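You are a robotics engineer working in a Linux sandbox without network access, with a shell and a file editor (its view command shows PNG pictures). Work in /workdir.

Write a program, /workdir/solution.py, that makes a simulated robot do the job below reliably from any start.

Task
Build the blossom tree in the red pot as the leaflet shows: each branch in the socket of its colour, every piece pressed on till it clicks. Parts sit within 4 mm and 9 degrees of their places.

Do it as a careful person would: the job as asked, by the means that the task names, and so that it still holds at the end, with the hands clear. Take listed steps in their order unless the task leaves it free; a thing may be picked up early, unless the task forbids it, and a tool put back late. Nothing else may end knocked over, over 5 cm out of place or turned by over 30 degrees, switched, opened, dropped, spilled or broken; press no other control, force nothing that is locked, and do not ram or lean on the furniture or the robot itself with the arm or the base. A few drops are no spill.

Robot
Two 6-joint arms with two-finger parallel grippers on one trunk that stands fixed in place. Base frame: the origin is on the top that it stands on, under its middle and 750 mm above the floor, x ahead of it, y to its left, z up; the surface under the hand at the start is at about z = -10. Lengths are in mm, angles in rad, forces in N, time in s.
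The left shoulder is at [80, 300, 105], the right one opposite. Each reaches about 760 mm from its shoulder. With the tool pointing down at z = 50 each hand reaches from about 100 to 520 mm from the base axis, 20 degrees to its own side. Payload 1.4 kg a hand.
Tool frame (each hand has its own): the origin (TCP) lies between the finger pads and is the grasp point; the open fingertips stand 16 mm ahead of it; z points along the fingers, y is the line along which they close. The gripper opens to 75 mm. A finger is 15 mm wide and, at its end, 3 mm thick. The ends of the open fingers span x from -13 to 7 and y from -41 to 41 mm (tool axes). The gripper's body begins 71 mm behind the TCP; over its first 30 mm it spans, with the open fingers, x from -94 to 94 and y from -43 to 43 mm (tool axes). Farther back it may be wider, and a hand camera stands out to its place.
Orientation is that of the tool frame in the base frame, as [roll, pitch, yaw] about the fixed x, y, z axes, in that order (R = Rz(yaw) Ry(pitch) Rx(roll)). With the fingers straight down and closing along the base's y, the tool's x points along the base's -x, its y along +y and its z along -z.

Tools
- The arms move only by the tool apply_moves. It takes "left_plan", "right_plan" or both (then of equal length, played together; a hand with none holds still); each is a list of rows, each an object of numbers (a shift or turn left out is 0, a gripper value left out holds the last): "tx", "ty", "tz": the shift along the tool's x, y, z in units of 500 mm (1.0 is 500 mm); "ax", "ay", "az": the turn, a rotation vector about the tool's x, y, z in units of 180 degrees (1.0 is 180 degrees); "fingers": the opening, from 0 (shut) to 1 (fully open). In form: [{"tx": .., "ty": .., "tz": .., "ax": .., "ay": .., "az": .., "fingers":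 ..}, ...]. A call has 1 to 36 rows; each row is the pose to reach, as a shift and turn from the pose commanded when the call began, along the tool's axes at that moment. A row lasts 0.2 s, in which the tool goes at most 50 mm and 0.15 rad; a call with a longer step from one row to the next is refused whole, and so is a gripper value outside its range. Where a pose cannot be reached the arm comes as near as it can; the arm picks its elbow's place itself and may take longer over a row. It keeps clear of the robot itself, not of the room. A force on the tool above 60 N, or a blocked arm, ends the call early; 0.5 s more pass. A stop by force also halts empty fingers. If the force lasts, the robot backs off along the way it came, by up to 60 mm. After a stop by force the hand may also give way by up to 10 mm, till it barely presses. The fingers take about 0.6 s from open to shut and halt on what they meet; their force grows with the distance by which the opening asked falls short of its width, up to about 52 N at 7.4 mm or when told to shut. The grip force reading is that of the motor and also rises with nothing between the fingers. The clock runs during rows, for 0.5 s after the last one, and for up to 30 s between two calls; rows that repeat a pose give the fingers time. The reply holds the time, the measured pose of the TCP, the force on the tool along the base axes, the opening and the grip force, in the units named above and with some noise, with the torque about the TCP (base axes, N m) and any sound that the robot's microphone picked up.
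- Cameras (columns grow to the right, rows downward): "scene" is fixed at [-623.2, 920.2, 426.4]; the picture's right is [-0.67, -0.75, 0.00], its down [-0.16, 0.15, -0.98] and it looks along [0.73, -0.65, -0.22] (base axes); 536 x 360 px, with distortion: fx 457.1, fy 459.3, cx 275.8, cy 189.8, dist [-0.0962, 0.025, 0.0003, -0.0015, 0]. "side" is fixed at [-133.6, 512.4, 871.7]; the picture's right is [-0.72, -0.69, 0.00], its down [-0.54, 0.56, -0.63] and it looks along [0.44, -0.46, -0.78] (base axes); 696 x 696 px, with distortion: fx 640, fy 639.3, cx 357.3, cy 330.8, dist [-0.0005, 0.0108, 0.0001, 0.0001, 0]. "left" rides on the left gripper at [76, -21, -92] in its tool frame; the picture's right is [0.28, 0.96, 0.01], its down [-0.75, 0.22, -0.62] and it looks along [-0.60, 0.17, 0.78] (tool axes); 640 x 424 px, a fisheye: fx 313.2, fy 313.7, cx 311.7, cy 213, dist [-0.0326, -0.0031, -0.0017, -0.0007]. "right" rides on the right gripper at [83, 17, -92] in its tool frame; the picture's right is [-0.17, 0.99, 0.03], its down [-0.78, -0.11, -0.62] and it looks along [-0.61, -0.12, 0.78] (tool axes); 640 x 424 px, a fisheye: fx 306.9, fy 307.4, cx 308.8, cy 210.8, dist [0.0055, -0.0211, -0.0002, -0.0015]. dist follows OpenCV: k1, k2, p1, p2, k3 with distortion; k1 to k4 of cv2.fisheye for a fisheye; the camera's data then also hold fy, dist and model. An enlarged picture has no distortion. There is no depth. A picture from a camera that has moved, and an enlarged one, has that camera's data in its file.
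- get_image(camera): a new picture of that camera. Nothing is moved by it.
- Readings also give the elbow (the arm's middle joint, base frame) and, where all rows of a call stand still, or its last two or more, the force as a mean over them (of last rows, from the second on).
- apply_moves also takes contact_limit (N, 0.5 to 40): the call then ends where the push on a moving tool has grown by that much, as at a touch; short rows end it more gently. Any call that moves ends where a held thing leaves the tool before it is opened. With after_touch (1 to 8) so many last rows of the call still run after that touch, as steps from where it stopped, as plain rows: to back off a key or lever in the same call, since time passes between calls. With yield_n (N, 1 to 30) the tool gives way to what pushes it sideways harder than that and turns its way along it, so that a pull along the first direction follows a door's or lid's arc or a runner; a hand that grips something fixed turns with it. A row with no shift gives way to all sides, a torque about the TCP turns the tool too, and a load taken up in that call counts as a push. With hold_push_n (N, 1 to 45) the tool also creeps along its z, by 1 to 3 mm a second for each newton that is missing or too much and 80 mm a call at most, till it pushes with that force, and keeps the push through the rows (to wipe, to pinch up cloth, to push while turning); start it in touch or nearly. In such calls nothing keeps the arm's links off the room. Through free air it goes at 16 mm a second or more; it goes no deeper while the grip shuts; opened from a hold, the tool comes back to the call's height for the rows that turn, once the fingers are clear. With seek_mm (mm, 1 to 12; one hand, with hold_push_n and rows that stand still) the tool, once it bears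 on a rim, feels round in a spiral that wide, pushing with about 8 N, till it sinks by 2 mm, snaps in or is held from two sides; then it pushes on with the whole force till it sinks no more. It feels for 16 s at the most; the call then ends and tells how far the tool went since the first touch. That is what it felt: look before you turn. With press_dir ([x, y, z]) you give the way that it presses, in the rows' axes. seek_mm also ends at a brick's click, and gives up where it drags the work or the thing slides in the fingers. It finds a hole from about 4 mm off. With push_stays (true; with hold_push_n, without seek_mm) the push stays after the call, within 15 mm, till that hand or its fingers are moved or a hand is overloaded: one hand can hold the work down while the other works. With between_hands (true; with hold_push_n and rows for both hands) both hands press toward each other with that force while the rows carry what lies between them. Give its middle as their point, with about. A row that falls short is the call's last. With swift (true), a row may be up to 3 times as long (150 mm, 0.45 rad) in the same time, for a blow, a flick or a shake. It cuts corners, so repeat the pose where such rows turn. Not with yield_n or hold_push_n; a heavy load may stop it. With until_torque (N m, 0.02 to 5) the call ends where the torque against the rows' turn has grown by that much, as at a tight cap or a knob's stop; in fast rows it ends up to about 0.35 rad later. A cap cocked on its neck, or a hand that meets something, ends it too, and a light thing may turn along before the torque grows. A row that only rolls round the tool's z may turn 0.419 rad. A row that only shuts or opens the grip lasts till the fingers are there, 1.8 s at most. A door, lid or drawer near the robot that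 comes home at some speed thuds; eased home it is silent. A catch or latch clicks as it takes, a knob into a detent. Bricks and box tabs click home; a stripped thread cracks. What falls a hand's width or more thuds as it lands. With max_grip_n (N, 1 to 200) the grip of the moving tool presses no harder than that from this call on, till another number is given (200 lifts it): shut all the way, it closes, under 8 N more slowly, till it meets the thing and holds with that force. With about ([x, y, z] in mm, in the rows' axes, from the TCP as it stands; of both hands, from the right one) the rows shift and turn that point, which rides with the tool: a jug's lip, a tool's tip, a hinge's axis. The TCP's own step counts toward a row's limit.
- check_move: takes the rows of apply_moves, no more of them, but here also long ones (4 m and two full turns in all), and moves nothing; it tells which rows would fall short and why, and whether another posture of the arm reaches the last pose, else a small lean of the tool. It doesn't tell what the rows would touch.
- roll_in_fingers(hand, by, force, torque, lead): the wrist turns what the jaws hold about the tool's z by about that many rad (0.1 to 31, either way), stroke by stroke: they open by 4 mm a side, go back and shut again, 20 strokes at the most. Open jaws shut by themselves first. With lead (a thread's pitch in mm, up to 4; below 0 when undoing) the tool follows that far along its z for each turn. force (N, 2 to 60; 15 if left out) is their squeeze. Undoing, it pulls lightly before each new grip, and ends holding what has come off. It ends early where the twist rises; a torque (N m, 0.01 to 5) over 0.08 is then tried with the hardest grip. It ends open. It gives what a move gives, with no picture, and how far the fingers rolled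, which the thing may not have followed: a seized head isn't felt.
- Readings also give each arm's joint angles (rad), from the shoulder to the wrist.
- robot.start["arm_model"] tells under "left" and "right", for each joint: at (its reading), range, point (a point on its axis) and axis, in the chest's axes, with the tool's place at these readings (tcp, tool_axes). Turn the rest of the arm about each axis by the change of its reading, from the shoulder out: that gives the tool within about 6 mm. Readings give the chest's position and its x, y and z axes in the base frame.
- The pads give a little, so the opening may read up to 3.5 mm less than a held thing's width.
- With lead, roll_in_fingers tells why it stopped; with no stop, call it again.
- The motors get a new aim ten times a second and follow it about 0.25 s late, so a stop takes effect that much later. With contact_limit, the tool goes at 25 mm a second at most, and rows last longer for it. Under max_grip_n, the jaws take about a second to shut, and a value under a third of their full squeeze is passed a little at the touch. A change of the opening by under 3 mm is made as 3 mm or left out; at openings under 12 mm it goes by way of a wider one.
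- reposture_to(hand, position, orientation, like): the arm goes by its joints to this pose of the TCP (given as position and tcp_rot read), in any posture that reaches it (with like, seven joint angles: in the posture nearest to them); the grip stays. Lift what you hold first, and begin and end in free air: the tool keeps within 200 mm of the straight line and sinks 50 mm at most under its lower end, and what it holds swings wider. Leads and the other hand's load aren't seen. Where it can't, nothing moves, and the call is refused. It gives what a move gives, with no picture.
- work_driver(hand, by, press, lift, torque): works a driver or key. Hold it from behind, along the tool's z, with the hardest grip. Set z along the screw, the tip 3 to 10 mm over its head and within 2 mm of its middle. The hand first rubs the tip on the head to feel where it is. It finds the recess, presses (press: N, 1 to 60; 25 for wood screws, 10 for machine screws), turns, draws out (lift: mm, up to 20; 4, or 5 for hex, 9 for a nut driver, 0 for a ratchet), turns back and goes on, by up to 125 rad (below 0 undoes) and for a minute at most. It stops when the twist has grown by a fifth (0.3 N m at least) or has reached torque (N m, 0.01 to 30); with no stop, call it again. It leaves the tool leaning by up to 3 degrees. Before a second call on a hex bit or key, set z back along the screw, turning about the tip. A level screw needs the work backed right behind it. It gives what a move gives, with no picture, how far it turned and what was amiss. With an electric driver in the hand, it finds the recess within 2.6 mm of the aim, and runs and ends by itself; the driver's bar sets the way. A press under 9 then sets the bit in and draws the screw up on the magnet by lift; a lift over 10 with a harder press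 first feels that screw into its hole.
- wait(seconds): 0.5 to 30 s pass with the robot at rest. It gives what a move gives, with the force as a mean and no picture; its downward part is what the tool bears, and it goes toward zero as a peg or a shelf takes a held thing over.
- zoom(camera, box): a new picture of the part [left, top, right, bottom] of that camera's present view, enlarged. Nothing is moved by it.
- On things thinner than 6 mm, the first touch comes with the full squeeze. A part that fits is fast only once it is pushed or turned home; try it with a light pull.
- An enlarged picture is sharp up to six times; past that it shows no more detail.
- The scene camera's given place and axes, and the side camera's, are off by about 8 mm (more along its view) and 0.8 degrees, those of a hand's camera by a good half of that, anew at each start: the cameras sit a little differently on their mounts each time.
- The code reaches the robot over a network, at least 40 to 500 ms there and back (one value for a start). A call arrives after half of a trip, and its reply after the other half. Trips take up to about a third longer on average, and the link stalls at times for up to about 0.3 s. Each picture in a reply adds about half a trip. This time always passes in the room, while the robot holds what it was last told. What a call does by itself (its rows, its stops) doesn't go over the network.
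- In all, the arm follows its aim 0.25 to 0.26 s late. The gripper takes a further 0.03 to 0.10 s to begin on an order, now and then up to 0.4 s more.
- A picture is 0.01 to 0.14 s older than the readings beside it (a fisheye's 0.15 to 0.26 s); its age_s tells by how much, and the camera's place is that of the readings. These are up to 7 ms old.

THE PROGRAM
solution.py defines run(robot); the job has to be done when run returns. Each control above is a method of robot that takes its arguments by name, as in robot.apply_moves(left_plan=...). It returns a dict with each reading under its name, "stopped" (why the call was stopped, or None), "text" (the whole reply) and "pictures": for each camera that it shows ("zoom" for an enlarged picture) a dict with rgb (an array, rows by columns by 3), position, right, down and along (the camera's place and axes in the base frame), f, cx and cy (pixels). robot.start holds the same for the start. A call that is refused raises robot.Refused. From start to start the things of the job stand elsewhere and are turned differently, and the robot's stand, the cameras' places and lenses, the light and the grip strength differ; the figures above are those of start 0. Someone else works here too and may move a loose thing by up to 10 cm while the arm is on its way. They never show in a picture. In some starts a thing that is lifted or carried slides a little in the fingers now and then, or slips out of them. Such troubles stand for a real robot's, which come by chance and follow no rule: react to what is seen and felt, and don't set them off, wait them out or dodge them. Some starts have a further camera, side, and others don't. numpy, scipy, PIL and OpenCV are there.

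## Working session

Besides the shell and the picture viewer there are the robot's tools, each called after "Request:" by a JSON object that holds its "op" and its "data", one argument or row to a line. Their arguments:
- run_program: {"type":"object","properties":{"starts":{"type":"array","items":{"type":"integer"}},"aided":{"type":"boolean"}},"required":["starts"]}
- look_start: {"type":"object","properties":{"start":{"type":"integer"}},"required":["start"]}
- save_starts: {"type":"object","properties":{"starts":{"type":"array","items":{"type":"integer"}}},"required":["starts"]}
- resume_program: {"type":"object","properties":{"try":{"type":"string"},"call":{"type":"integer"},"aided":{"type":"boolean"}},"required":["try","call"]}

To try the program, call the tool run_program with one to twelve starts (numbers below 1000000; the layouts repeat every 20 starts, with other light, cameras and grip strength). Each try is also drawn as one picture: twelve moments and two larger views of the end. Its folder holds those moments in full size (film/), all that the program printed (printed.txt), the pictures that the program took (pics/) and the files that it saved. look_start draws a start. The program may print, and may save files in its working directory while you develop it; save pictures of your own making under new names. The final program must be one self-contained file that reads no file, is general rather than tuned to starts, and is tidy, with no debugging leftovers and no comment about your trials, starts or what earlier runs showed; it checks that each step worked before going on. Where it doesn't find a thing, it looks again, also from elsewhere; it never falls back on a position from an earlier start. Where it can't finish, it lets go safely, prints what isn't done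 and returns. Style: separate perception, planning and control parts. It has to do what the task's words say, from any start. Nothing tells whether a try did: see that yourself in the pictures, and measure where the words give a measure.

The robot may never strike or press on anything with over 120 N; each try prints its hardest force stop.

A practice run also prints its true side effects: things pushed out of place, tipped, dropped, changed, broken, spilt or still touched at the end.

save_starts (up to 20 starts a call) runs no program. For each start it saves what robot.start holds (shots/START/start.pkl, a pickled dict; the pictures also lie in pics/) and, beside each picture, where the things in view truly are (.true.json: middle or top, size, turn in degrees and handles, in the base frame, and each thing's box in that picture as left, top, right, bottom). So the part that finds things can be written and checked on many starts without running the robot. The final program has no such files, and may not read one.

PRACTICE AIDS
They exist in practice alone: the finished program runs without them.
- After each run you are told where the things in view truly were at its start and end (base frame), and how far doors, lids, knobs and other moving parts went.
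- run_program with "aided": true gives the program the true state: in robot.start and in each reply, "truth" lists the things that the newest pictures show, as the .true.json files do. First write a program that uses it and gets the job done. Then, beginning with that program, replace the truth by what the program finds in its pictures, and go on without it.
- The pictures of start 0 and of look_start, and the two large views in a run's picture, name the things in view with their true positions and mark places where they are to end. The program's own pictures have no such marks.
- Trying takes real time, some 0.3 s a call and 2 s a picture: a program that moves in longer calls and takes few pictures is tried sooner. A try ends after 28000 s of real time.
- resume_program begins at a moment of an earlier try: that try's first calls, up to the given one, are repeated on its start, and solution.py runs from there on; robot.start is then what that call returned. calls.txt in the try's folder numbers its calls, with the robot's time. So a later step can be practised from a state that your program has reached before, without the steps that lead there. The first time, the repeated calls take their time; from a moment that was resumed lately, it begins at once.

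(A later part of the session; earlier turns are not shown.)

```bash
cd /workdir; cat src/30_perception.py | head -520
```

```text
# ======================================================================================
# Perception: one Kalman filter holds the errors of both arms and the poses of all things.
# It is fed by the outlines of the things in the pictures of the hands' cameras.
# ======================================================================================


class Belief:
    """What is known of the arms and the things, with the covariance of its errors."""

    def __init__(self):
        self.cov = np.zeros((0, 0))
        self.scale, self.scale_index = 1.0, self.reserve([0.05]).start
        self.table, self.table_index = -5.0, self.reserve([6.0]).start
        self.arms, self.things, self.fixtures = [], [], []

    def reserve(self, spreads):
        old = len(self.cov)
        self.cov = np.pad(self.cov, (0, len(spreads)))
        self.cov[old:, old:] = np.diag(np.square(spreads))
        return slice(old, len(self.cov))

    def loosen(self, index, spreads):
        self.cov[index, index] += np.diag(np.square(spreads))

    def fade(self, index, share):
        self.cov[index] *= share
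        self.cov[:, index] *= share

    def nudge(self, step):
        self.scale += step[self.scale_index]
        self.table += step[self.table_index]
        for item in self.arms + self.things:
            item.nudge(step)

    def snapshot(self):
        state = dict(vars(self), cov=self.cov.copy(), things=list(self.things))
        return [(self, state)] + [(item, dict(vars(item))) for item in self.arms + self.things]

    def restore(self, snapshot):
        for item, state in snapshot:
            vars(item).update(state)
        self.cov, self.things = self.cov.copy(), list(self.things)

    @contextmanager
    def imagining(self):
        """Whatever is changed in the belief meanwhile is undone afterwards."""
        before = self.snapshot()
        try:
            yield
        finally:
            self.restore(before)

    def solve(self, rows, weight, pull, taken):
        """One step of an iterated update; gives the whole correction and the new covariance."""
        spread = self.cov @ rows.T
        gain = spread @ np.linalg.inv(np.eye(len(rows)) + weight @ rows @ spread)
        cov = self.cov - gain @ weight @ spread.T
        return gain @ (pull + weight @ rows @ taken), (cov + cov.T) / 2

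    def add(self, name, shape, frame, height):
        thing = Thing(self, name, shape)
        self.things.append(thing)
        thing.stand(frame, height)
        return thing


class Arm:
    """Where an arm and its camera truly are, given what its motors read."""

    SLACK = 0.09 * DEG

    def __init__(self, belief, side, mount, reading):
        self.belief, self.side, self.reading = belief, side, reading
        self.base, self.mount, self.opening = pose(at=SHOULDERS[side]), mount, FULL_OPENING
        self.offset, self.slack, self.gains = np.zeros(6), np.zeros(6), np.ones(3)
        self.sag = np.array([0, 0.08, 0.1, 0.35, 0.5, 0.5]) * DEG
        self.base_index = belief.reserve([10, 10, 10, DEG, DEG, DEG])
        self.mount_index = belief.reserve([3, 3, 7, 0.5 * DEG, 0.5 * DEG, 0.5 * DEG])
        self.offset_index = belief.reserve(np.array([1, 1, 1, 4, 3, 5]) * DEG)
        self.sag_index = belief.reserve(np.array([0, 0.06, 0.08, 0.3, 0.4, 0.4]) * DEG)
        self.slack_index = belief.reserve(np.full(6, self.SLACK))
        self.load = weight_torques(reading)

    def read(self, reading, opening):
        """Takes in new motor readings; the unexplained part of the error fades with motion."""
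        share = np.exp(-norm(reading - self.reading) / 0.3 - 0.03)
        self.belief.fade(self.slack_index, share)
        self.belief.loosen(self.slack_index, np.full(6, self.SLACK * np.sqrt(1 - share**2)))
        self.slack = self.slack * share
        self.reading, self.opening, self.load = reading, opening, weight_torques(reading)

    def nudge(self, step):
        self.base = self.base @ small_pose(step[self.base_index])
        self.mount = self.mount @ small_pose(step[self.mount_index])
        self.offset = self.offset + step[self.offset_index]
        self.sag = self.sag + step[self.sag_index]
        self.slack = self.slack + step[self.slack_index]

    def joints(self):
        return self.reading + self.offset + self.sag * self.load + self.slack

    def reading_for(self, joints):
        rough = joints - self.offset - self.slack
        return rough - self.sag * weight_torques(rough)

    def joints_for(self, tool):
        return joints_for(inverse(self.base) @ tool)

    def room(self, joints):
        return joint_room(joints - self.offset)

    def pose(self):
        return self.base @ tool_pose(self.joints())

    def camera(self):
        return self.pose() @ self.mount

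    def motion(self):
        """How the tool moves with each error of the belief."""
        out = np.zeros((6, len(self.belief.cov)))
        twists = adjoint(self.base) @ joint_twists(self.joints())
        out[:, self.base_index] = adjoint(self.base)
        out[:, self.offset_index] = out[:, self.slack_index] = twists
        out[:, self.sag_index] = twists * self.load
        return out

    def camera_motion(self):
        out = self.motion()
        out[:, self.mount_index] = adjoint(self.camera())
        return out


class Thing:
    """A part whose pose is kept relative to its holder: the room (None), an arm or a part."""

    turn_known, taken_from = False, None

    def __init__(self, belief, name, shape):
        self.belief, self.name, self.shape = belief, name, shape
        self.holder, self.local, self.index = None, np.eye(4), belief.reserve(np.zeros(6))

    def nudge(self, step):
        self.local = self.local @ small_pose(step[self.index])

    def pose(self):
        return self.local if self.holder is None else self.holder.pose() @ self.local

    def point(self, nominal):
        return carry(self.pose(), self.belief.scale * np.asarray(nominal, float))

    def centre(self):
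        return self.point(self.shape.centre)

    def root(self):
        return self.holder.root() if isinstance(self.holder, Thing) else self

    def motion(self):
        size = (6, len(self.belief.cov))
        out = np.zeros(size) if self.holder is None else self.holder.motion()
        out[:, self.index] = adjoint(self.pose())
        return out

    def put(self, holder, local, spreads):
        self.holder, self.local = holder, local
        self.belief.fade(self.index, 0)
        self.belief.loosen(self.index, spreads)

    def stand(self, frame, height, shift=4.0, spin=4 * DEG):
        """Sets it upright at a nominal height over the table."""
        belief, up, self.turn_known = self.belief, self.index.start + 2, False
        frame = raised(frame, belief.table + belief.scale * height - frame[2, 3])
        self.put(None, frame, [shift, shift, 0.5, 0.3 * DEG, 0.3 * DEG, spin])
        link = np.eye(len(belief.cov))
        link[up, belief.table_index], link[up, belief.scale_index] = 1, height
        belief.cov = link @ belief.cov @ link.T

    def hand_to(self, holder):
        """Changes the holder and keeps the pose."""
        frame, motion = self.pose(), self.motion()
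        self.holder, self.local = holder, frame
        if holder is not None:
            self.local, motion = inverse(holder.pose()) @ frame, motion - holder.motion()
        link = np.eye(len(self.belief.cov))
        link[self.index] = adjoint(inverse(frame)) @ motion
        self.belief.cov = link @ self.belief.cov @ link.T

    def move_to(self, local):
        """Takes another pose in its holder, as uncertain in the holder's axes as before."""
        link = np.eye(len(self.belief.cov))
        link[self.index, self.index] = adjoint(pose(local[:3, :3].T @ self.local[:3, :3]))
        self.local, self.belief.cov = local, link @ self.belief.cov @ link.T

    def loosen(self, shift, spin, frame=None):
        """Allows for an unknown small motion, in the axes of a frame (else its own)."""
        link = np.eye(6) if frame is None else adjoint(inverse(self.pose()) @ frame)
        link = link * np.r_[np.broadcast_to(shift, 3), np.broadcast_to(spin, 3)]
        self.belief.cov[self.index, self.index] += link @ link.T


class Picture:
    """An enlarged, undistorted picture of a hand's camera, with the arm's readings."""

    def __init__(self, data, arm, reading, opening):
        self.arm, self.reading, self.opening = arm, reading, opening
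        self.rgb = cv2.GaussianBlur((data["rgb"] * arm.gains).astype(np.float32), (0, 0), 0.8)
        self.focal = np.array([data["f"], data.get("fy", data["f"])])
        self.middle = np.array([data["cx"], data["cy"]])
        self.size = np.array(self.rgb.shape[1::-1])

    def project(self, points):
        return points[..., :2] / np.maximum(points[..., 2:], 1) * self.focal + self.middle

    def share_shown(self, thing):
        pixels = self.project(carry(inverse(self.arm.camera()), thing.point(thing.shape.points)))
        return np.mean(((pixels > 0) & (pixels < self.size)).all(1))


def grey_gains(rgb):
    """Channel gains that make the commonest tint, that of table and fingers, a middle grey."""
    pixels = np.asarray(rgb, float)[::16, ::16].reshape(-1, 3) + 1
    pixels = pixels[(pixels.max(1) < 250) & (pixels.min(1) > 0.45 * pixels.max(1))]
    tints = pixels / pixels.mean(1, keepdims=True)
    alike = cdist(tints, tints) < 0.07
    grey = alike[alike.sum(1).argmax()]
    return np.sqrt(130 / np.percentile(pixels[grey], 60)) / np.median(tints[grey], 0)


def sample(image, pixels):
    return cv2.remap(image, pixels.astype(np.float32), None, cv2.INTER_LINEAR,
                     borderMode=cv2.BORDER_REPLICATE)


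def likeness(rgb, look):
    """From 0 to 1, how much colours look like a material."""
    hue, saturation, value = cv2.split(cv2.cvtColor(rgb + 2, cv2.COLOR_RGB2HSV))
    middle, tolerance, pale, deep, dim, bright = np.moveaxis(np.asarray(look, np.float32), -1, 0)
    faults = [(abs((hue - middle + 180) % 360 - 180) - tolerance) / 12,
              np.maximum(pale - saturation, saturation - deep) / 0.14,
              np.maximum(dim - value, value - bright) / 40]
    return np.exp(-sum(np.maximum(fault, 0) ** 2 for fault in faults))


def contrast(change):
    grey = change.mean(-1)
    return np.sqrt(grey**2 + 3 * ((change - grey[..., None]) ** 2).sum(-1))


def edge_score(slope, inner, outer):
    """Rates an edge by its contrast and by the material's being on its inner side only."""
    return slope / (slope + 8) * (inner - 0.6 * np.minimum(inner, outer))


class Outline:
    """Visible points of the outline of a thing or of an arm's fingertips, in its own frame."""

    def __init__(self, owner, points, normals, materials):
        self.owner, self.points, self.normals, self.materials = owner, points, normals, materials
        self.hues = np.array(list(HUES.values()))[materials]

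    def place(self, picture, to_camera):
        self.scale = self.owner.belief.scale if isinstance(self.owner, Thing) else 1.0
        self.frame = to_camera @ self.owner.pose()
        self.seen = carry(self.frame, self.scale * self.points)
        self.pixels = picture.project(self.seen)
        self.per_mm = picture.focal[0] / np.median(self.seen[:, 2])


def paint(belief, picture):
    """Draws all solids from far to near; gives the map of their numbers and their outlines."""
    to_camera, solids = inverse(picture.arm.camera()), []
    items = [(thing, thing.shape, belief.scale) for thing in belief.things]
    items += [(arm, Shape(finger_solids(arm.opening)), 1.0) for arm in belief.arms]
    for owner, shape, scale in items:
        seen = carry(to_camera @ owner.pose(), scale * shape.points)
        pixels, starts = picture.project(seen).astype(np.float32), shape.starts[:-1]
        depths = norm(np.add.reduceat(seen, starts), axis=1) / np.diff(shape.starts)
        shown = ((np.minimum.reduceat(seen[:, 2], starts) > 5)
                 & (np.maximum.reduceat(pixels, starts) > 0).all(1)
                 & (np.minimum.reduceat(pixels, starts) < picture.size).all(1))
        for i in np.flatnonzero(shown):
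            hull = starts[i] + cv2.convexHull(pixels[starts[i]:shape.starts[i + 1]],
                                              returnPoints=False)[:, 0]
            solids.append((depths[i], owner, shape.materials[i],
                           np.c_[pixels[hull], np.c_[shape.points[hull], np.ones(len(hull))]
                                 / seen[hull, 2:]]))
    solids.sort(key=lambda solid: -solid[0])
    numbers = np.full(picture.rgb.shape[:2], -1, np.int32)
    for i, solid in enumerate(solids):
        cv2.fillConvexPoly(numbers, np.round(16 * solid[3][:, :2]).astype(np.int32), i, shift=4)
    return numbers, solids


def behind_fingers(belief, picture, points):
    rays = unit(picture.arm.camera()[:3, 3] - points)
    ways = points + np.arange(0, 30, 2)[:, None, None] * rays
    return np.any([in_fingers(carry(inverse(arm.pose()), ways), arm.opening)
                   for arm in belief.arms], (0, 1))


def outlines(belief, picture, owners, spacing=4.0):
    """The outlines that the belief expects in a picture."""
    numbers, solids = paint(belief, picture)
    wanted = [i for i, solid in enumerate(solids) if solid[1] in owners and solid[2] < len(HUES)]
    if not wanted:
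        return []
    begin = np.vstack([solids[i][3] for i in wanted])
    run = np.vstack([np.roll(solids[i][3], -1, 0) for i in wanted]) - begin
    lengths = norm(run[:, :2], axis=1) + 1e-9
    ends = np.cumsum(lengths)
    marks = np.arange(spacing / 2, ends[-1], spacing)
    edge = np.searchsorted(ends, marks)
    at = begin[edge] + run[edge] * (1 - (ends[edge] - marks) / lengths[edge])[:, None]
    inside = (at[:, :2] > 6).all(1) & (at[:, :2] < picture.size - 7).all(1)
    at, edge = at[inside], edge[inside]
    normals = run[edge][:, [1, 0]] * [1, -1] / lengths[edge, None]
    number = np.repeat(wanted, [len(solids[i][3]) for i in wanted])[edge]
    materials = np.array([solid[2] for solid in solids] + [-1])

    def beside(distance):
        return numbers[tuple(np.round(at[:, :2] + distance * normals).astype(int).T[::-1])]

    free = beside(-1.2) == number
    for distance in (1.5, 4):
        behind = materials[beside(distance)]
        free &= (beside(distance) < number) & (behind != materials[number]) & (behind != PLAIN)
    out = []
    for owner in owners:
        own = free & np.array([solid[1] is owner for solid in solids])[number]
        if isinstance(owner, Thing):
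            own[own] = ~behind_fingers(belief, picture, owner.point(at[own, 2:5] / at[own, 5:]))
        if own.sum() >= 12:
            out.append(Outline(owner, at[own, 2:5] / at[own, 5:], normals[own],
                               materials[number[own]]))
    return out


def colour_share(belief, picture, thing, material):
    """How far the picture shows a material where the belief expects it on a thing."""
    numbers, solids = paint(belief, picture)
    own = [solid[1] is thing and MATERIALS[solid[2]] == material for solid in solids]
    pixels = picture.rgb[np.array(own + [False])[numbers]]
    return likeness(pixels[None], HUES[material]).mean() if len(pixels) > 20 else 0.0


def find_edges(picture, outline, reach):
    """For each outline point: how far out along its normal the best edge lies, and its score."""
    steps = np.arange(-np.ceil(reach) - 3, np.ceil(reach) + 3.01, 0.5)
    normals = outline.normals[:, None]
    line = outline.pixels[:, None] + steps[:, None] * normals
    strip = np.mean([sample(picture.rgb, line + side * normals[..., ::-1] * [1, -1])
                     for side in (-1.5, 0, 1.5)], 0)
    slope, steps = contrast(strip[:, 8:-4] - strip[:, 4:-8]), steps[6:-6]
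    like = likeness(strip, outline.hues[:, None])
    score = edge_score(slope, like[:, 2:-10], like[:, 10:-2]) * np.exp(-0.5 * (steps / reach) ** 2)
    score = score[:, 1:-1]
    score *= (slope[:, 1:-1] >= slope[:, :-2]) & (slope[:, 1:-1] > slope[:, 2:])
    rows, best = np.arange(len(score)), score.argmax(1)
    before, peak, after = (slope[rows, best + k] for k in range(3))
    fine = np.clip(0.5 * (before - after) / (before - 2 * peak + after - 1e-6), -0.5, 0.5)
    return steps[best + 1] + 0.5 * fine, score[rows, best]


def find_shift(picture, outline, reach):
    """The shift in the picture, within reach, at which the whole outline fits best; its score."""
    cell = max(1.0, reach / 30, 0.5 * outline.per_mm)
    small = cv2.resize(picture.rgb, None, fx=1 / cell, fy=1 / cell, interpolation=cv2.INTER_AREA)
    span = int(np.ceil(reach / cell))
    chosen = slice(None, None, max(1, len(outline.pixels) // 120))
    pixels, normals = (outline.pixels[chosen] + 0.5) / cell - 0.5, outline.normals[chosen]

    def around(image, at):
        padded, (x, y) = np.pad(image, span + 4, mode="edge"), np.round(at).astype(int).T + 4
        return np.lib.stride_tricks.sliding_window_view(padded, (2 * span + 1,) * 2)[y, x]

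    slope, inner, outer = np.zeros((3, len(pixels), 2 * span + 1, 2 * span + 1), np.float32)
    across, down = (cv2.Sobel(small, -1, *order, scale=0.25) for order in ((1, 0), (0, 1)))
    slopes = [contrast(np.float32(x) * across + np.float32(y) * down) for x, y, _ in ring(16)[:8]]
    bins = np.round(np.arctan2(normals[:, 1], normals[:, 0]) * 8 / np.pi) % 8
    for k in range(8):
        slope[bins == k] = around(np.maximum(slopes[k] - slopes[k - 4], 0) / 2, pixels[bins == k])
    for material in set(outline.materials[chosen]):
        like, own = likeness(small, HUES[MATERIALS[material]]), outline.materials[chosen] == material
        inner[own], outer[own] = (around(like, (pixels + d * normals)[own]) for d in (-1.5, 1.5))
    shifts = np.stack(np.meshgrid(*[np.arange(-span, span + 1)] * 2), -1)
    total = edge_score(slope, inner, outer).mean(0) * (1 - 0.15 * (shifts**2).sum(2) / span**2)
    return cell * shifts.reshape(-1, 2)[total.argmax()], total.max()


def relative_rows(belief, picture, owner, camera_motion):
    """How an owner's pose against the camera, and its size, change with the belief's errors."""
    rows = np.zeros((7, len(belief.cov)))
    rows[:6] = adjoint(inverse(owner.pose())) @ (owner.motion() - camera_motion)
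    rows[6, belief.scale_index] = isinstance(owner, Thing)
    return rows


def outline_rows(picture, outline):
    """How far each outline point moves along its normal with the owner's pose and size."""
    seen = outline.seen
    sideways = outline.normals * picture.focal / seen[:, 2:]
    slope = np.c_[sideways, -(sideways * seen[:, :2]).sum(1) / seen[:, 2]] @ outline.frame[:3, :3]
    return np.c_[slope, np.cross(outline.scale * outline.points, slope),
                 (slope * outline.points).sum(1)]


def evidence(outline, rows, misses, weights):
    """Condenses edge measurements, allowing for blur and for the shapes' own small errors."""
    rows = np.c_[rows, np.ones(len(rows))]
    weight, pull = rows.T @ (rows * weights[:, None]), rows.T @ (weights * misses)
    blur = weight[:7, 7] / (weight[7, 7] + 1 / 0.4**2)
    weight, pull = weight[:7, :7] - np.outer(blur, weight[7, :7]), pull[:7] - blur * pull[7]
    centre = outline.scale * outline.points.mean(0)
    noise = np.zeros((7, 7))
    noise[:6, :6] = adjoint(pose(at=centre)) * ([0.06] * 3 + [0.15 * DEG] * 3)
    noise[:3, 6] = 0.004 * outline.seen.mean(0) @ outline.frame[:3, :3]
    soften = np.linalg.inv(np.eye(7) + weight @ noise @ noise.T)
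    return soften @ weight, soften @ pull


def align(belief, picture, owners):
    """Fits the belief to a picture; gives for each owner the share of its outline that fits."""
    taken, cov, shares = np.zeros(len(belief.cov)), belief.cov, {}
    for stage, reach_mm in enumerate((None, 3.0, 2.0, 1.3, 0.8, 0.5)):
        if stage in (0, 1, 3):
            expected = outlines(belief, picture, owners)
        to_camera, motion = inverse(picture.arm.camera()), picture.arm.camera_motion()
        parts, shares = [], {}
        for outline in expected:
            outline.place(picture, to_camera)
            link, rows = relative_rows(belief, picture, outline.owner, motion), outline_rows(
                picture, outline)
            doubt = np.sqrt(np.percentile((rows @ (link @ belief.cov @ link.T) * rows).sum(1), 90))
            if reach_mm is None:
                if doubt < outline.per_mm:
                    continue
                shift, _ = find_shift(picture, outline, min(3 * doubt, 200))
                misses = outline.normals @ shift
                weights = np.full(len(rows), 8 / len(rows) / outline.per_mm**2)
            else:
                reach = max(2.5, min(reach_mm * outline.per_mm * max(1, doubt / outline.per_mm / 6),
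                                     3 * doubt + outline.per_mm))
                misses, scores = find_edges(picture, outline, reach)
                weights = ((scores > 0.08) * np.minimum(scores / 0.3, 1) / 2
                           / (1 + (misses / (0.4 * reach)) ** 2) ** 2 / max(1, reach / 4) ** 2)
                near = abs(misses) < max(1.2, 0.3 * outline.per_mm)
                shares[outline.owner] = np.mean((scores > 0.08) & near)
            parts.append((link, *evidence(outline, rows, misses, weights)))
        if parts:
            link, weights, pulls = zip(*parts)
            step, cov = belief.solve(np.vstack(link), block_diag(*weights), np.hstack(pulls), taken)
            belief.nudge(step - taken)
            taken = step
    belief.cov = cov
    return shares


FITS = 0.4  # the share of an outline that has to lie on edges for a thing to count as seen


def observe(belief, picture, owners):
    """Takes in those of the owners that the picture bears out; gives their shares."""
    picture.arm.read(picture.reading, picture.opening)
    before = belief.snapshot()
    while owners:
        shares = align(belief, picture, owners)
        owners = [owner for owner, share in shares.items() if share >= FITS]
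        if len(owners) == len(shares):
            return shares
        belief.restore(before)
    return {}


def locate(belief, picture, thing, guesses, reach_mm, companions=()):
    """Fits a thing from the likeliest of some guessed poses in its holder; gives its share."""
    picture.arm.read(picture.reading, picture.opening)
    before, to_camera, rated = belief.snapshot(), inverse(picture.arm.camera()), []
    for guess in guesses:
        thing.local = guess
        for outline in outlines(belief, picture, [thing]):
            outline.place(picture, to_camera)
            rated.append((find_shift(picture, outline, reach_mm * outline.per_mm)[1], guess))
    best, result = 0.0, before
    for _, guess in sorted(rated, key=lambda pair: -pair[0])[:3]:
        belief.restore(before)
        thing.move_to(guess)
        share = observe(belief, picture, [thing, *companions]).get(thing, 0.0)
        if share > best + 0.02:
            best, result = share, belief.snapshot()
    belief.restore(result)
    return best


def fit_mount(belief, pictures):
    """Finds a camera's place on its hand from pictures of the fingers; tells if that worked."""
    arm, before = pictures[0].arm, belief.snapshot()
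    best, result = 0.7, before
    for depth in (0, 5, -5, 10, -10, 15, -15):
        belief.restore(before)
        arm.mount = arm.mount @ pose(at=depth * Z)
        share = min(observe(belief, picture, [arm]).get(arm, 0) for picture in pictures)
        if share > best + 0.02:
            best, result = share, belief.snapshot()
    belief.restore(result)
    return result is not before


def sweep(belief, pictures, shape, height, area, yaws, sizes=(1.0,), cell=2.0, count=3):
    """Searches an area of the table for an upright shape; gives the best (score, pose) pairs."""
    margin = int(max(norm(p[:2]) for p, _, _ in shape.probes) * belief.scale * max(sizes) / cell) + 2
    xs, ys = (np.arange(low - margin * cell, high + margin * cell, cell) for low, high in area)
    grid = np.stack([*np.meshgrid(xs, ys, indexing="ij"), np.zeros((len(xs), len(ys)))], -1)
    floor, views, layers = belief.table + belief.scale * height, [], {}
    for picture in pictures:
        with belief.imagining():
            picture.arm.read(picture.reading, picture.opening)
            numbers, solids = paint(belief, picture)
            clear = np.float32([isinstance(s[1], Thing) for s in solids] + [True])[numbers]
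            clear[[0, -1]] = clear[:, [0, -1]] = 0
            views.append((picture, inverse(picture.arm.camera()), clear))
```

```bash
cd /workdir; sed -n 520,600p src/30_perception.py; cat src/40_planning.py src/50_control.py
```

```text
    def layer(material, z):
        if (material, z) not in layers:
            total, seen = 0, 0.3
            for picture, to_camera, clear in views:
                pixels = picture.project(carry(to_camera, grid + (floor + z) * Z))
                shown = sample(clear, pixels)
                total = total + shown * likeness(sample(picture.rgb, pixels), HUES[material]) ** 2
                seen = seen + shown
            layers[material, z] = cv2.GaussianBlur(total / seen, (0, 0), 0.7)
        return layers[material, z]

    rows, columns = len(xs) - 2 * margin, len(ys) - 2 * margin
    best, best_yaw = np.full((rows, columns), -np.inf), np.zeros((rows, columns))
    points = np.array([point for point, _, _ in shape.probes])
    for yaw in yaws:
        for size in sizes:
            score = np.zeros((rows, columns), np.float32)
            placed = belief.scale * size * points @ about(Z, yaw).T
            for (x, y, z), (_, material, weight) in zip(placed, shape.probes):
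                i, j = margin + round(x / cell), margin + round(y / cell)
                score += weight * layer(material, 3 * round(z / 3))[i:i + rows, j:j + columns]
            best_yaw[score > best] = yaw
            best = np.maximum(best, score)
    best /= sum(max(weight, 0) for _, _, weight in shape.probes)
    places, found = grid[margin:-margin, margin:-margin] + floor * Z, []
    for _ in range(count):
        peak = np.unravel_index(best.argmax(), best.shape)
        found.append((best[peak], upright(places[peak], best_yaw[peak])))
        best[norm(places - places[peak], axis=2) < 22] = -np.inf
    return found


def spot_flowers(belief, picture, area, height, cell=2.0):
    """Yellow and green patches of a flower's size that no known thing explains.

    Gives (score, kind, place) for each, supposing that it lies at a height over the table.
    """
    picture.arm.read(picture.reading, picture.opening)
    xs, ys = (np.arange(low, high, cell) for low, high in area)
    grid = np.stack(np.meshgrid(xs, ys, belief.table + height, indexing="ij"), -1)[:, :, 0]
    pixels = picture.project(carry(inverse(picture.arm.camera()), grid))
    free = cv2.erode(np.float32(paint(belief, picture)[0] < 0), np.ones((5, 5)), borderValue=0)
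    shown, (red, green, blue) = sample(free, pixels), cv2.split(sample(picture.rgb, pixels))
    offsets = cell / belief.scale * np.moveaxis(np.mgrid[-15:16, -15:16], 0, -1)

    def patch(radius, at=(0, 0)):
        inside = np.float32(norm(offsets - at, axis=2) < radius)
        return inside / inside.sum()

    tints = {"blossom": green - blue - 3 * np.maximum(green - red, 0),
             "sprig": np.minimum(2 * (green - red), green - blue)}
    spots = []
    for kind, tint in tints.items():
        tint = np.maximum(tint, 0)
        middle = cv2.filter2D(tint, -1, patch(13))
        around = np.sort([cv2.filter2D(tint, -1, patch(5, 23 * at[:2])) for at in ring(10)], 0)
        score = (middle - around[-4:].mean(0)) / (middle + 25)
        peaks = ((score == cv2.dilate(score, np.uint8(patch(24) > 0))) & (score > 0.2)
                 & (cv2.filter2D(shown, -1, patch(15)) > 0.9))
        spots += [(value, kind, place) for value, place in zip(score[peaks], grid[peaks])]
    return sorted(spots, key=lambda spot: -spot[0])
# ======================================================================================
# Planning: free space, paths, viewpoints and grasps
# ======================================================================================

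FAR = 40.0  # clearances beyond this are not told apart
AMPLE = 7.5  # a clearance that is as good as any for close work
JOINT_MARGIN = 0.05


def moved_balls(frames, balls):
    centres = carry(frames, balls[:, :3])
    return np.concatenate([centres, np.broadcast_to(balls[:, 3:], centres.shape[:-1] + (1,))], -1)


def ball_gaps(balls, others):
    return (cdist(balls[:, :3], others[:, :3]) - others[:, 3]).min(1) - balls[:, 3]


class Space:
    """What one arm, with what it holds, has to keep clear of at this moment."""

    def __init__(self, belief, arm, opening=None, ignore=()):
        self.arm, self.table, self.boxes, self.clumps = arm, belief.table, list(belief.fixtures), []
        self.hand = hand_balls(arm.opening if opening is None else opening, arm.mount[:3, 3])
        for thing in belief.things:
            if thing in ignore:
                continue
            balls, frame = belief.scale * thing.shape.balls, thing.pose()
            self.boxes += [(frame @ pose(at=belief.scale * middle[:3, 3]), belief.scale * half)
                           for middle, half in thing.shape.boxes]
            if thing.holder is arm:
                self.hand = np.vstack([self.hand, moved_balls(thing.local, balls)])
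            elif len(balls):
                self.clumps.append(moved_balls(frame, balls))
        self.opaque = list(self.clumps)
        for other in belief.arms:
            if other is not arm and other not in ignore:
                frames = [other.base @ frame for frame in links(other.joints())[:5]] + [other.pose()]
                parts = LINK_BALLS + [hand_balls(other.opening, other.mount[:3, 3])]
                self.opaque += [moved_balls(frame, balls) for frame, balls in zip(frames, parts)]
                self.clumps += [balls + [0, 0, 0, 20] for balls in self.opaque[-len(parts):]]
        middles = [clump[:, :3].mean(0) for clump in self.clumps]
        self.bounds = [(m, (norm(c[:, :3] - m, axis=1) + c[:, 3]).max())
                       for m, c in zip(middles, self.clumps)]

    def gaps(self, balls):
        """The clearance of each ball."""
        centres, radii = balls[:, :3], balls[:, 3]
        gaps = np.minimum(centres[:, 2] - self.table - radii, FAR)
        for middle, half in self.boxes:
            beyond = abs(carry(inverse(middle), centres)) - half
            gaps = np.minimum(gaps, norm(np.maximum(beyond, 0), axis=1) - radii)
        for clump, (middle, radius) in zip(self.clumps, self.bounds):
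            near = cdist(centres, [middle])[:, 0] - radii - radius < gaps
            if near.any():
                gaps[near] = np.minimum(gaps[near], ball_gaps(balls[near], clump))
        return gaps

    def body(self, joints):
        """The balls of each link and of the hand, in each posture."""
        frames = [self.arm.base @ frame for frame in links(np.nan_to_num(joints))]
        frames[5] = frames[5] @ TOOL_AT_ZERO
        return [moved_balls(frame, balls) for frame, balls in zip(frames, LINK_BALLS + [self.hand])]

    def allowed(self, joints):
        """Whether each posture keeps to the joints' limits and clear of the arm itself."""
        foot, upper, *_, hand = self.body(joints)
        own = [ball_gaps(b, h).min() for h, b in zip(hand, np.concatenate([foot, upper], 1))]
        return ((self.arm.room(joints) > JOINT_MARGIN / 2) & unfolded(joints - self.arm.offset)
                & (np.array(own) > 8))

    def clearance(self, joints):
        """The least clearance of the arm in each posture."""
        joints = np.atleast_2d(joints)
        moving = np.concatenate(self.body(joints)[1:], 1)
        gaps = self.gaps(moving.reshape(-1, 4)).reshape(moving.shape[:2]).min(1)
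        return np.where(self.allowed(joints), gaps, -FAR)

    def in_sight(self, eye, target, spare):
        """Whether nothing stands between an eye and the surroundings of a target."""
        near = target + spare * unit(eye - target)
        ray = ball_row([*near, 4], [*eye, 1], 30)
        return all(ball_gaps(ray, clump).min() > 0 for clump in self.opaque)


def plan_path(space, start, goal, gap, rng, rounds=250):
    """Joint postures from start to goal that keep a gap, or as much of it as the ends allow."""
    ends = np.array([start, goal])
    end_gaps = space.clearance(ends) - 0.7

    def free_part(a, b):
        way = np.linspace(a, b, int(norm(b - a) / 0.02) + 2)
        for begin in range(0, len(way), 16):
            part = way[begin:begin + 16]
            need = np.minimum(gap, (end_gaps + 25 * cdist(part, ends)).min(1))
            blocked = space.clearance(part) < need
            if blocked.any():
                return way[max(0, begin + blocked.argmax() - 3)], False
        return b, True

    def grow(tree, towards):
        branch = min(tree, key=lambda path: norm(path[-1] - towards))
        reached, whole = free_part(branch[-1], towards)
        tree.append(branch + [reached])
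        return whole

    trees, joined = ([[start]], [[goal]]), False
    if grow(trees[0], goal):
        return [start, goal]
    for attempt in range(rounds):
        one, other = trees[attempt % 2], trees[1 - attempt % 2]
        sampled = start + rng.uniform(-0.1, 1.1) * (goal - start) + rng.normal(0, 0.25, 6)
        grow(one, sampled - rng.uniform(0, 0.5) * np.array([0, 0.5, 1, 0, 0, 0]))
        joined = grow(other, one[-1][-1])
        if joined:
            break
    if not joined:
        return None
    rest, path = trees[0][-1][1:] + trees[1][-1][::-1], [start]
    while rest:
        skip = next((i for i in range(len(rest) - 1, 0, -1) if free_part(path[-1], rest[i])[1]), 0)
        path, rest = path + [rest[skip]], rest[skip + 1:]
    return path


def viewpoints(space, target, distance, gap, rng, cost=None, spare=25.0, count=3000):
    """Postures from which the arm's camera sees a target past its fingers, the best first.

    cost(joints, directions) rates postures; by default the nearest one is the best.
    """
    arm = space.arm
    outward = target - arm.base[:3, 3]
    turns = tool_turn(np.arctan2(outward[1], outward[0]) + rng.uniform(-1.9, 1.9, count),
                      rng.uniform(-0.3, 1.0, count), rng.normal(0, 0.25, count))
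    rays = unit(np.c_[rng.uniform(-0.3, 0.3, count), rng.uniform(-0.42, -0.2, count), np.ones(count)])
    in_tool = carry(arm.mount, rays * rng.uniform(*distance, (count, 1)))
    tools = pose(turns, target - (turns @ in_tool[..., None])[..., 0])
    joints = arm.joints_for(tools)
    usable = (arm.room(joints) > 2 * JOINT_MARGIN) & (abs(joints[:, 4]) < 1.1)
    joints, eyes = joints[usable], (tools[usable] @ arm.mount)[:, :3, 3]
    costs = cost(joints, unit(target - eyes)) if cost else norm(joints - arm.joints(), axis=1)
    for i in np.argsort(costs):
        if space.clearance(joints[i])[0] >= gap and space.in_sight(eyes[i], target, spare):
            yield joints[i]


def fingertips_at(point, headings, tilts, rolls=(0,)):
    """Tool poses with the fingers' ends at a point, for all combinations of angles in degrees."""
    angles = np.meshgrid(headings, tilts, rolls, indexing="ij")
    return pose(tool_turn(*(a.ravel() * DEG for a in angles)), point) @ pose(at=-FINGERTIP)


def fingertips_on(point):
    """Tool poses in which the lowest corner of the shut fingers rests on a point."""
    tools = fingertips_at((0, 0, 0), range(0, 360, 10), range(-5, 41, 5), range(-24, 25, 6))
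    corners = carry(tools, FINGERTIP + block([(3.8, 0.9, -1.8)]))
    lowest = corners[np.arange(len(tools)), corners[..., 2].argmin(1)]
    return pose(at=point - lowest + 1.8 * Z) @ tools


def way_out(space, tool, enough=AMPLE):
    """The straight way back from a tool pose that keeps most clear: its clearance and the way."""
    back, best = -tool[:3, 2], (-np.inf, None)
    for way in 40 * unit(np.array([Z + back, Z, back, back + tool[:3, 0]])):
        along = space.clearance(space.arm.joints_for(pose(at=np.outer([0.25, 0.5, 1], way)) @ tool))
        best = max(best, (min(along.min(), 0.7 * along[-1]), way), key=first)
        if best[0] >= enough and along[-1] > 11:
            break
    return best


def strain(arm, joints, point, force):
    """How far past the joints their aims have to lie for a force at a point."""
    frames, torques = [arm.base @ frame for frame in links(joints)], []
    for frame, axis, pivot in zip(frames, JOINT_AXES, JOINT_POINTS):
        lever = point - frame[..., :3, :3] @ pivot - frame[..., :3, 3]
        torques.append((np.cross(lever, force) * (frame[..., :3, :3] @ axis)).sum(-1))
    return np.stack(torques, -1) / JOINT_STIFFNESS


def rate_pressing(space, tools, point, force):
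    """Rates from 0 to 1 how well the arm can press down on a point from each of some tool poses."""
    joints = space.arm.joints_for(tools)
    past = strain(space.arm, joints, point, -force * Z)
    possible = space.arm.room(joints + past) > 0.002 * force
    possible[possible] = space.allowed((joints + past)[possible])
    return np.where(possible, np.exp(-(norm(past, axis=1) / 0.55) ** 2), 0)


def rate_tools(space, tools, rise, weights=1.0):
    """Rates tool poses to work at, from 0 (unusable) to their weights."""
    arm = space.arm
    joints = arm.joints_for(tools)
    room = np.minimum(arm.room(joints), arm.room(arm.joints_for(raised(tools, rise))))
    bent = np.clip((joints[:, 2] - JOINT_LOW[2] - 0.3) / 0.3, 0, 1)
    usable = (room > JOINT_MARGIN) & (abs(joints[:, 4]) < 1.1)
    ratings = np.where(usable, weights * np.tanh(room / 0.17) * bent, 0)
    chosen = np.flatnonzero(ratings)
    for i, gap in zip(chosen, np.minimum(space.clearance(joints[chosen]), AMPLE)):
        if gap > 1:
            gap = min(gap, way_out(space, tools[i], gap)[0])
        ratings[i] *= max(gap - 1, 0) / (AMPLE - 1)
    return ratings


def rate_presses(space, point, force):
    """Tool poses for pressing on a point with the shut fingers, and their ratings."""
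    tools = fingertips_on(point)
    return tools, rate_tools(space, raised(tools, 8), 10, rate_pressing(space, tools, point, force))
# ======================================================================================
# Control: moving the soft arms, gripping, pressing and taking pictures
# ======================================================================================


class Trouble(Exception):
    """A step did not work out; it may be tried again."""


def frame_of(axes, at):
    return pose(Rotation.from_matrix(np.array(axes, float).T).as_matrix(), at)


def camera_frame(data):
    return frame_of([data["right"], data["down"], data["along"]], data["position"])


def rows_needed(start, end):
    step = inverse(start) @ end
    return max(norm(step[:3, 3]) / 40, norm(turn_vector(step)) / 0.13)


class Hand:
    """Drives one arm by joint aims, which it sends as tool poses."""

    def __init__(self, robot, belief, side):
        self.robot, self.side, self.reply, self.heard = robot, side, robot.start, ""
        self.from_base = pose(at=-SHOULDERS[side])
        self.lens = robot.get_image(camera=side)["pictures"][side]
        self.mount = inverse(self.measured()) @ self.from_base @ camera_frame(self.lens)
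        self.aim = joints_for(self.measured())
        self.arm = Arm(belief, side, self.mount, self.aim)
        belief.arms.append(self.arm)
        self.swing = self.aim[0]  # of the first link, beyond the backlash
        self.drag, self.bias = np.zeros((2, 6))  # the way that friction acts; the rest of the lag
        self.friction = JOINT_FRICTION

    def value(self, name):
        return np.array(self.reply[f"{self.side}_{name}"], float)

    def measured(self):
        rotation = Rotation.from_euler("xyz", self.value("tcp_rot")).as_matrix()
        return self.from_base @ pose(rotation, self.value("position"))

    def reading_of(self, tool):
        joints = joints_for(tool)
        self.swing = np.clip(self.swing, joints[0] - SWING_BACKLASH, joints[0] + SWING_BACKLASH)
        return np.r_[self.swing, joints[1:]]

    def sync(self):
        self.arm.read(self.reading_of(self.measured()), float(self.value("opening")))

    def play(self, aims, opening=None, **options):
        """Runs through joint aims, one for each row."""
        steps = [self.aim]
        for aim in aims:
            if not np.isfinite(aim).all():
                raise Trouble("a pose is out of reach")
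            count = int(rows_needed(tool_pose(steps[-1]), tool_pose(aim)) / 1.1) + 1
            steps += list(np.linspace(steps[-1], aim, count + 1)[1:])
        for begin in range(1, len(steps), 36):
            self.send(np.array(steps[begin:begin + 36]), opening, options)

    def rows(self, aims):
        steps = inverse(tool_pose(self.aim)) @ tool_pose(aims)
        return [dict(zip(("tx", "ty", "tz", "ax", "ay", "az"), map(float, row)))
                for row in np.c_[steps[:, :3, 3] / 500, turn_vector(steps) / np.pi]]

    def can_aim_at(self, joints):
        rows = self.rows(np.linspace(self.aim, self.arm.reading_for(joints), 4)[1:])
        return "row 3" not in self.robot.check_move(**{f"{self.side}_plan": rows})["text"]

    def send(self, aims, opening, options):
        rows = self.rows(aims)
        if opening is not None:
            rows[0]["fingers"] = float(np.clip(opening / FULL_OPENING, 0, 1))
        try:
            self.reply = self.robot.apply_moves(**{f"{self.side}_plan": rows}, **options)
        except self.robot.Refused as refusal:
            raise Trouble(f"a move was refused: {refusal}") from None
        self.sync()
        self.heard += str(self.reply.get("heard") or "")
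        short = any("out of reach" in key for key in self.reply)
        if short or self.reply["stopped"]:
            why = self.reply["stopped"] or "the arm fell short"
            self.take_aim_anew()
            raise Trouble(why)
        self.aim = aims[-1]

    def take_aim_anew(self):
        """Makes the commanded pose a known one again, after a move that did not run as told."""
        self.aim = joints_for(self.measured())
        try:
            self.reply = self.robot.reposture_to(hand=self.side,
                                                 position=self.value("position").tolist(),
                                                 orientation=self.value("tcp_rot").tolist())
        except self.robot.Refused:
            return
        self.sync()

    def follow(self, path, opening=None, pace=1.0):
        """Goes along true joint postures and slows down at each of them."""
        corners, aims = [self.aim] + [self.arm.reading_for(joints) for joints in path[1:]], []
        for start, end in zip(corners, corners[1:]):
            tools = tool_pose(np.linspace(start, end, 9))
            length = sum(rows_needed(a, b) for a, b in zip(tools, tools[1:])) / pace
            count = np.arange(int(1.1 * length) + 3)
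            speeds = np.minimum(np.minimum(count, count[::-1]) + 1, 3)
            aims += list(start + np.outer(np.cumsum(speeds) / speeds.sum(), end - start))
        self.play(aims + 2 * aims[-1:], opening)
        self.drag = np.clip(self.drag + (corners[-1] - corners[-2]) / JOINT_FRICTION, -1, 1)
        self.bias = 0.4 * self.bias + 0.6 * (self.aim - self.arm.reading - self.drag * self.friction)

    def creep(self, tools, opening=None, free=True):
        """Goes through true tool poses, aiming past each by the lag that friction causes.

        A move that ends in free air also teaches that lag.
        """
        arm, aims, last = self.arm, [], self.arm.reading
        for joints in arm.joints_for(tools):
            wanted = arm.reading_for(joints)
            self.drag = np.clip(self.drag + np.nan_to_num(wanted - last) / (0.12 * DEG), -1, 1)
            aims.append(wanted + self.bias + self.drag * self.friction)
            last = wanted
        self.play(aims + aims[-1:], opening)
        if free:
            lag = last - arm.reading
            lag /= max(1, norm(lag) / (0.7 * DEG))
            self.bias, self.friction = self.bias + 0.3 * lag, self.friction + 0.04 * lag * self.drag

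    def line(self, goal, step=6.0, **options):
        """Goes straight to a true tool pose, by a step for each row and slower at the end."""
        start = self.arm.pose()
        count = int(40 * rows_needed(start, goal) / step + 0.5) + 1
        self.creep(between(start, goal, 1 - np.linspace(1, 0, count + 1)[1:] ** 1.5), **options)

    def feel_down(self, start, goal, radius):
        """Sinks from one tool pose to another in a widening spiral."""
        shares = np.linspace(0, 1, 28)
        aside = radius * (0.2 + 0.8 * shares[:, None]) * np.tile(ring(7), (4, 1))
        self.creep(np.array([*(pose(at=aside) @ between(start, goal, shares)), goal]), free=False)

    def settle(self, goal, point, within=0.8):
        """Homes in on a true tool pose, till a point of the tool is right above or below its place."""
        for _ in range(4):
            miss = carry(goal, point) - carry(self.arm.pose(), point)
            if norm(miss[:2]) < within and abs(miss[2]) < 2:
                break
            self.line(goal)

    def grip(self, opening, force=200):
        self.play([self.aim], opening, max_grip_n=force)

    def press(self, point, forces, stir=0.15):
        """Pushes down at a point, harder and harder till there is a click; tells if there was.

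        The push leans round in a narrow cone, which frees a peg that jams in its socket.  It ends
        early where the work gives way.
        """
        arm, rest, start = self.arm, self.aim, self.arm.pose()[2, 3]
        per_newton = np.array([strain(arm, arm.joints(), point, axis) for axis in (X, Y, Z)])
        cone = stir * np.sin(np.linspace(0, np.pi, 18))[:, None] * np.tile(ring(6), (3, 1)) - Z
        self.heard, last = "", 0.0
        for force in forces:
            pushes = np.vstack([np.outer(np.linspace(last, force, 4)[1:], -Z), force * cone])
            self.play(rest + pushes @ per_newton)
            last = force
            if self.clicked() or start - arm.pose()[2, 3] > 4 + 0.45 * force:
                break
        if last:
            self.play(rest - np.outer(np.linspace(last, 0, 7)[1:], per_newton[2]))
        return self.clicked()

    def clicked(self):
        return "snap" in self.heard or "click" in self.heard

    def picture(self, target, size):
        """An enlarged picture of a ball around a target."""
        height, width = np.shape(self.lens["rgb"])[:2]
        seen = carry(inverse(self.arm.camera()), target)
        angle = np.arctan2(norm(seen[:2]), seen[2])
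        middle = [self.lens["cx"], self.lens["cy"]] + self.lens["f"] * angle * unit(seen[:2])
        half = np.full(2, np.clip(self.lens["f"] * size / 2 / norm(seen), 50, 0.45 * height))
        middle = np.clip(middle, half, [width, height] - half)
        corners = [float(v) for v in np.r_[middle - half, middle + half]]
        data = self.robot.zoom(camera=self.side, box=corners)["pictures"]["zoom"]
        reading = self.reading_of(self.from_base @ camera_frame(data) @ inverse(self.mount))
        return Picture(data, self.arm, reading, self.arm.opening)

    def wide_picture(self):
        return self.picture(carry(self.arm.pose(), 200 * Z), 1000.0)
```

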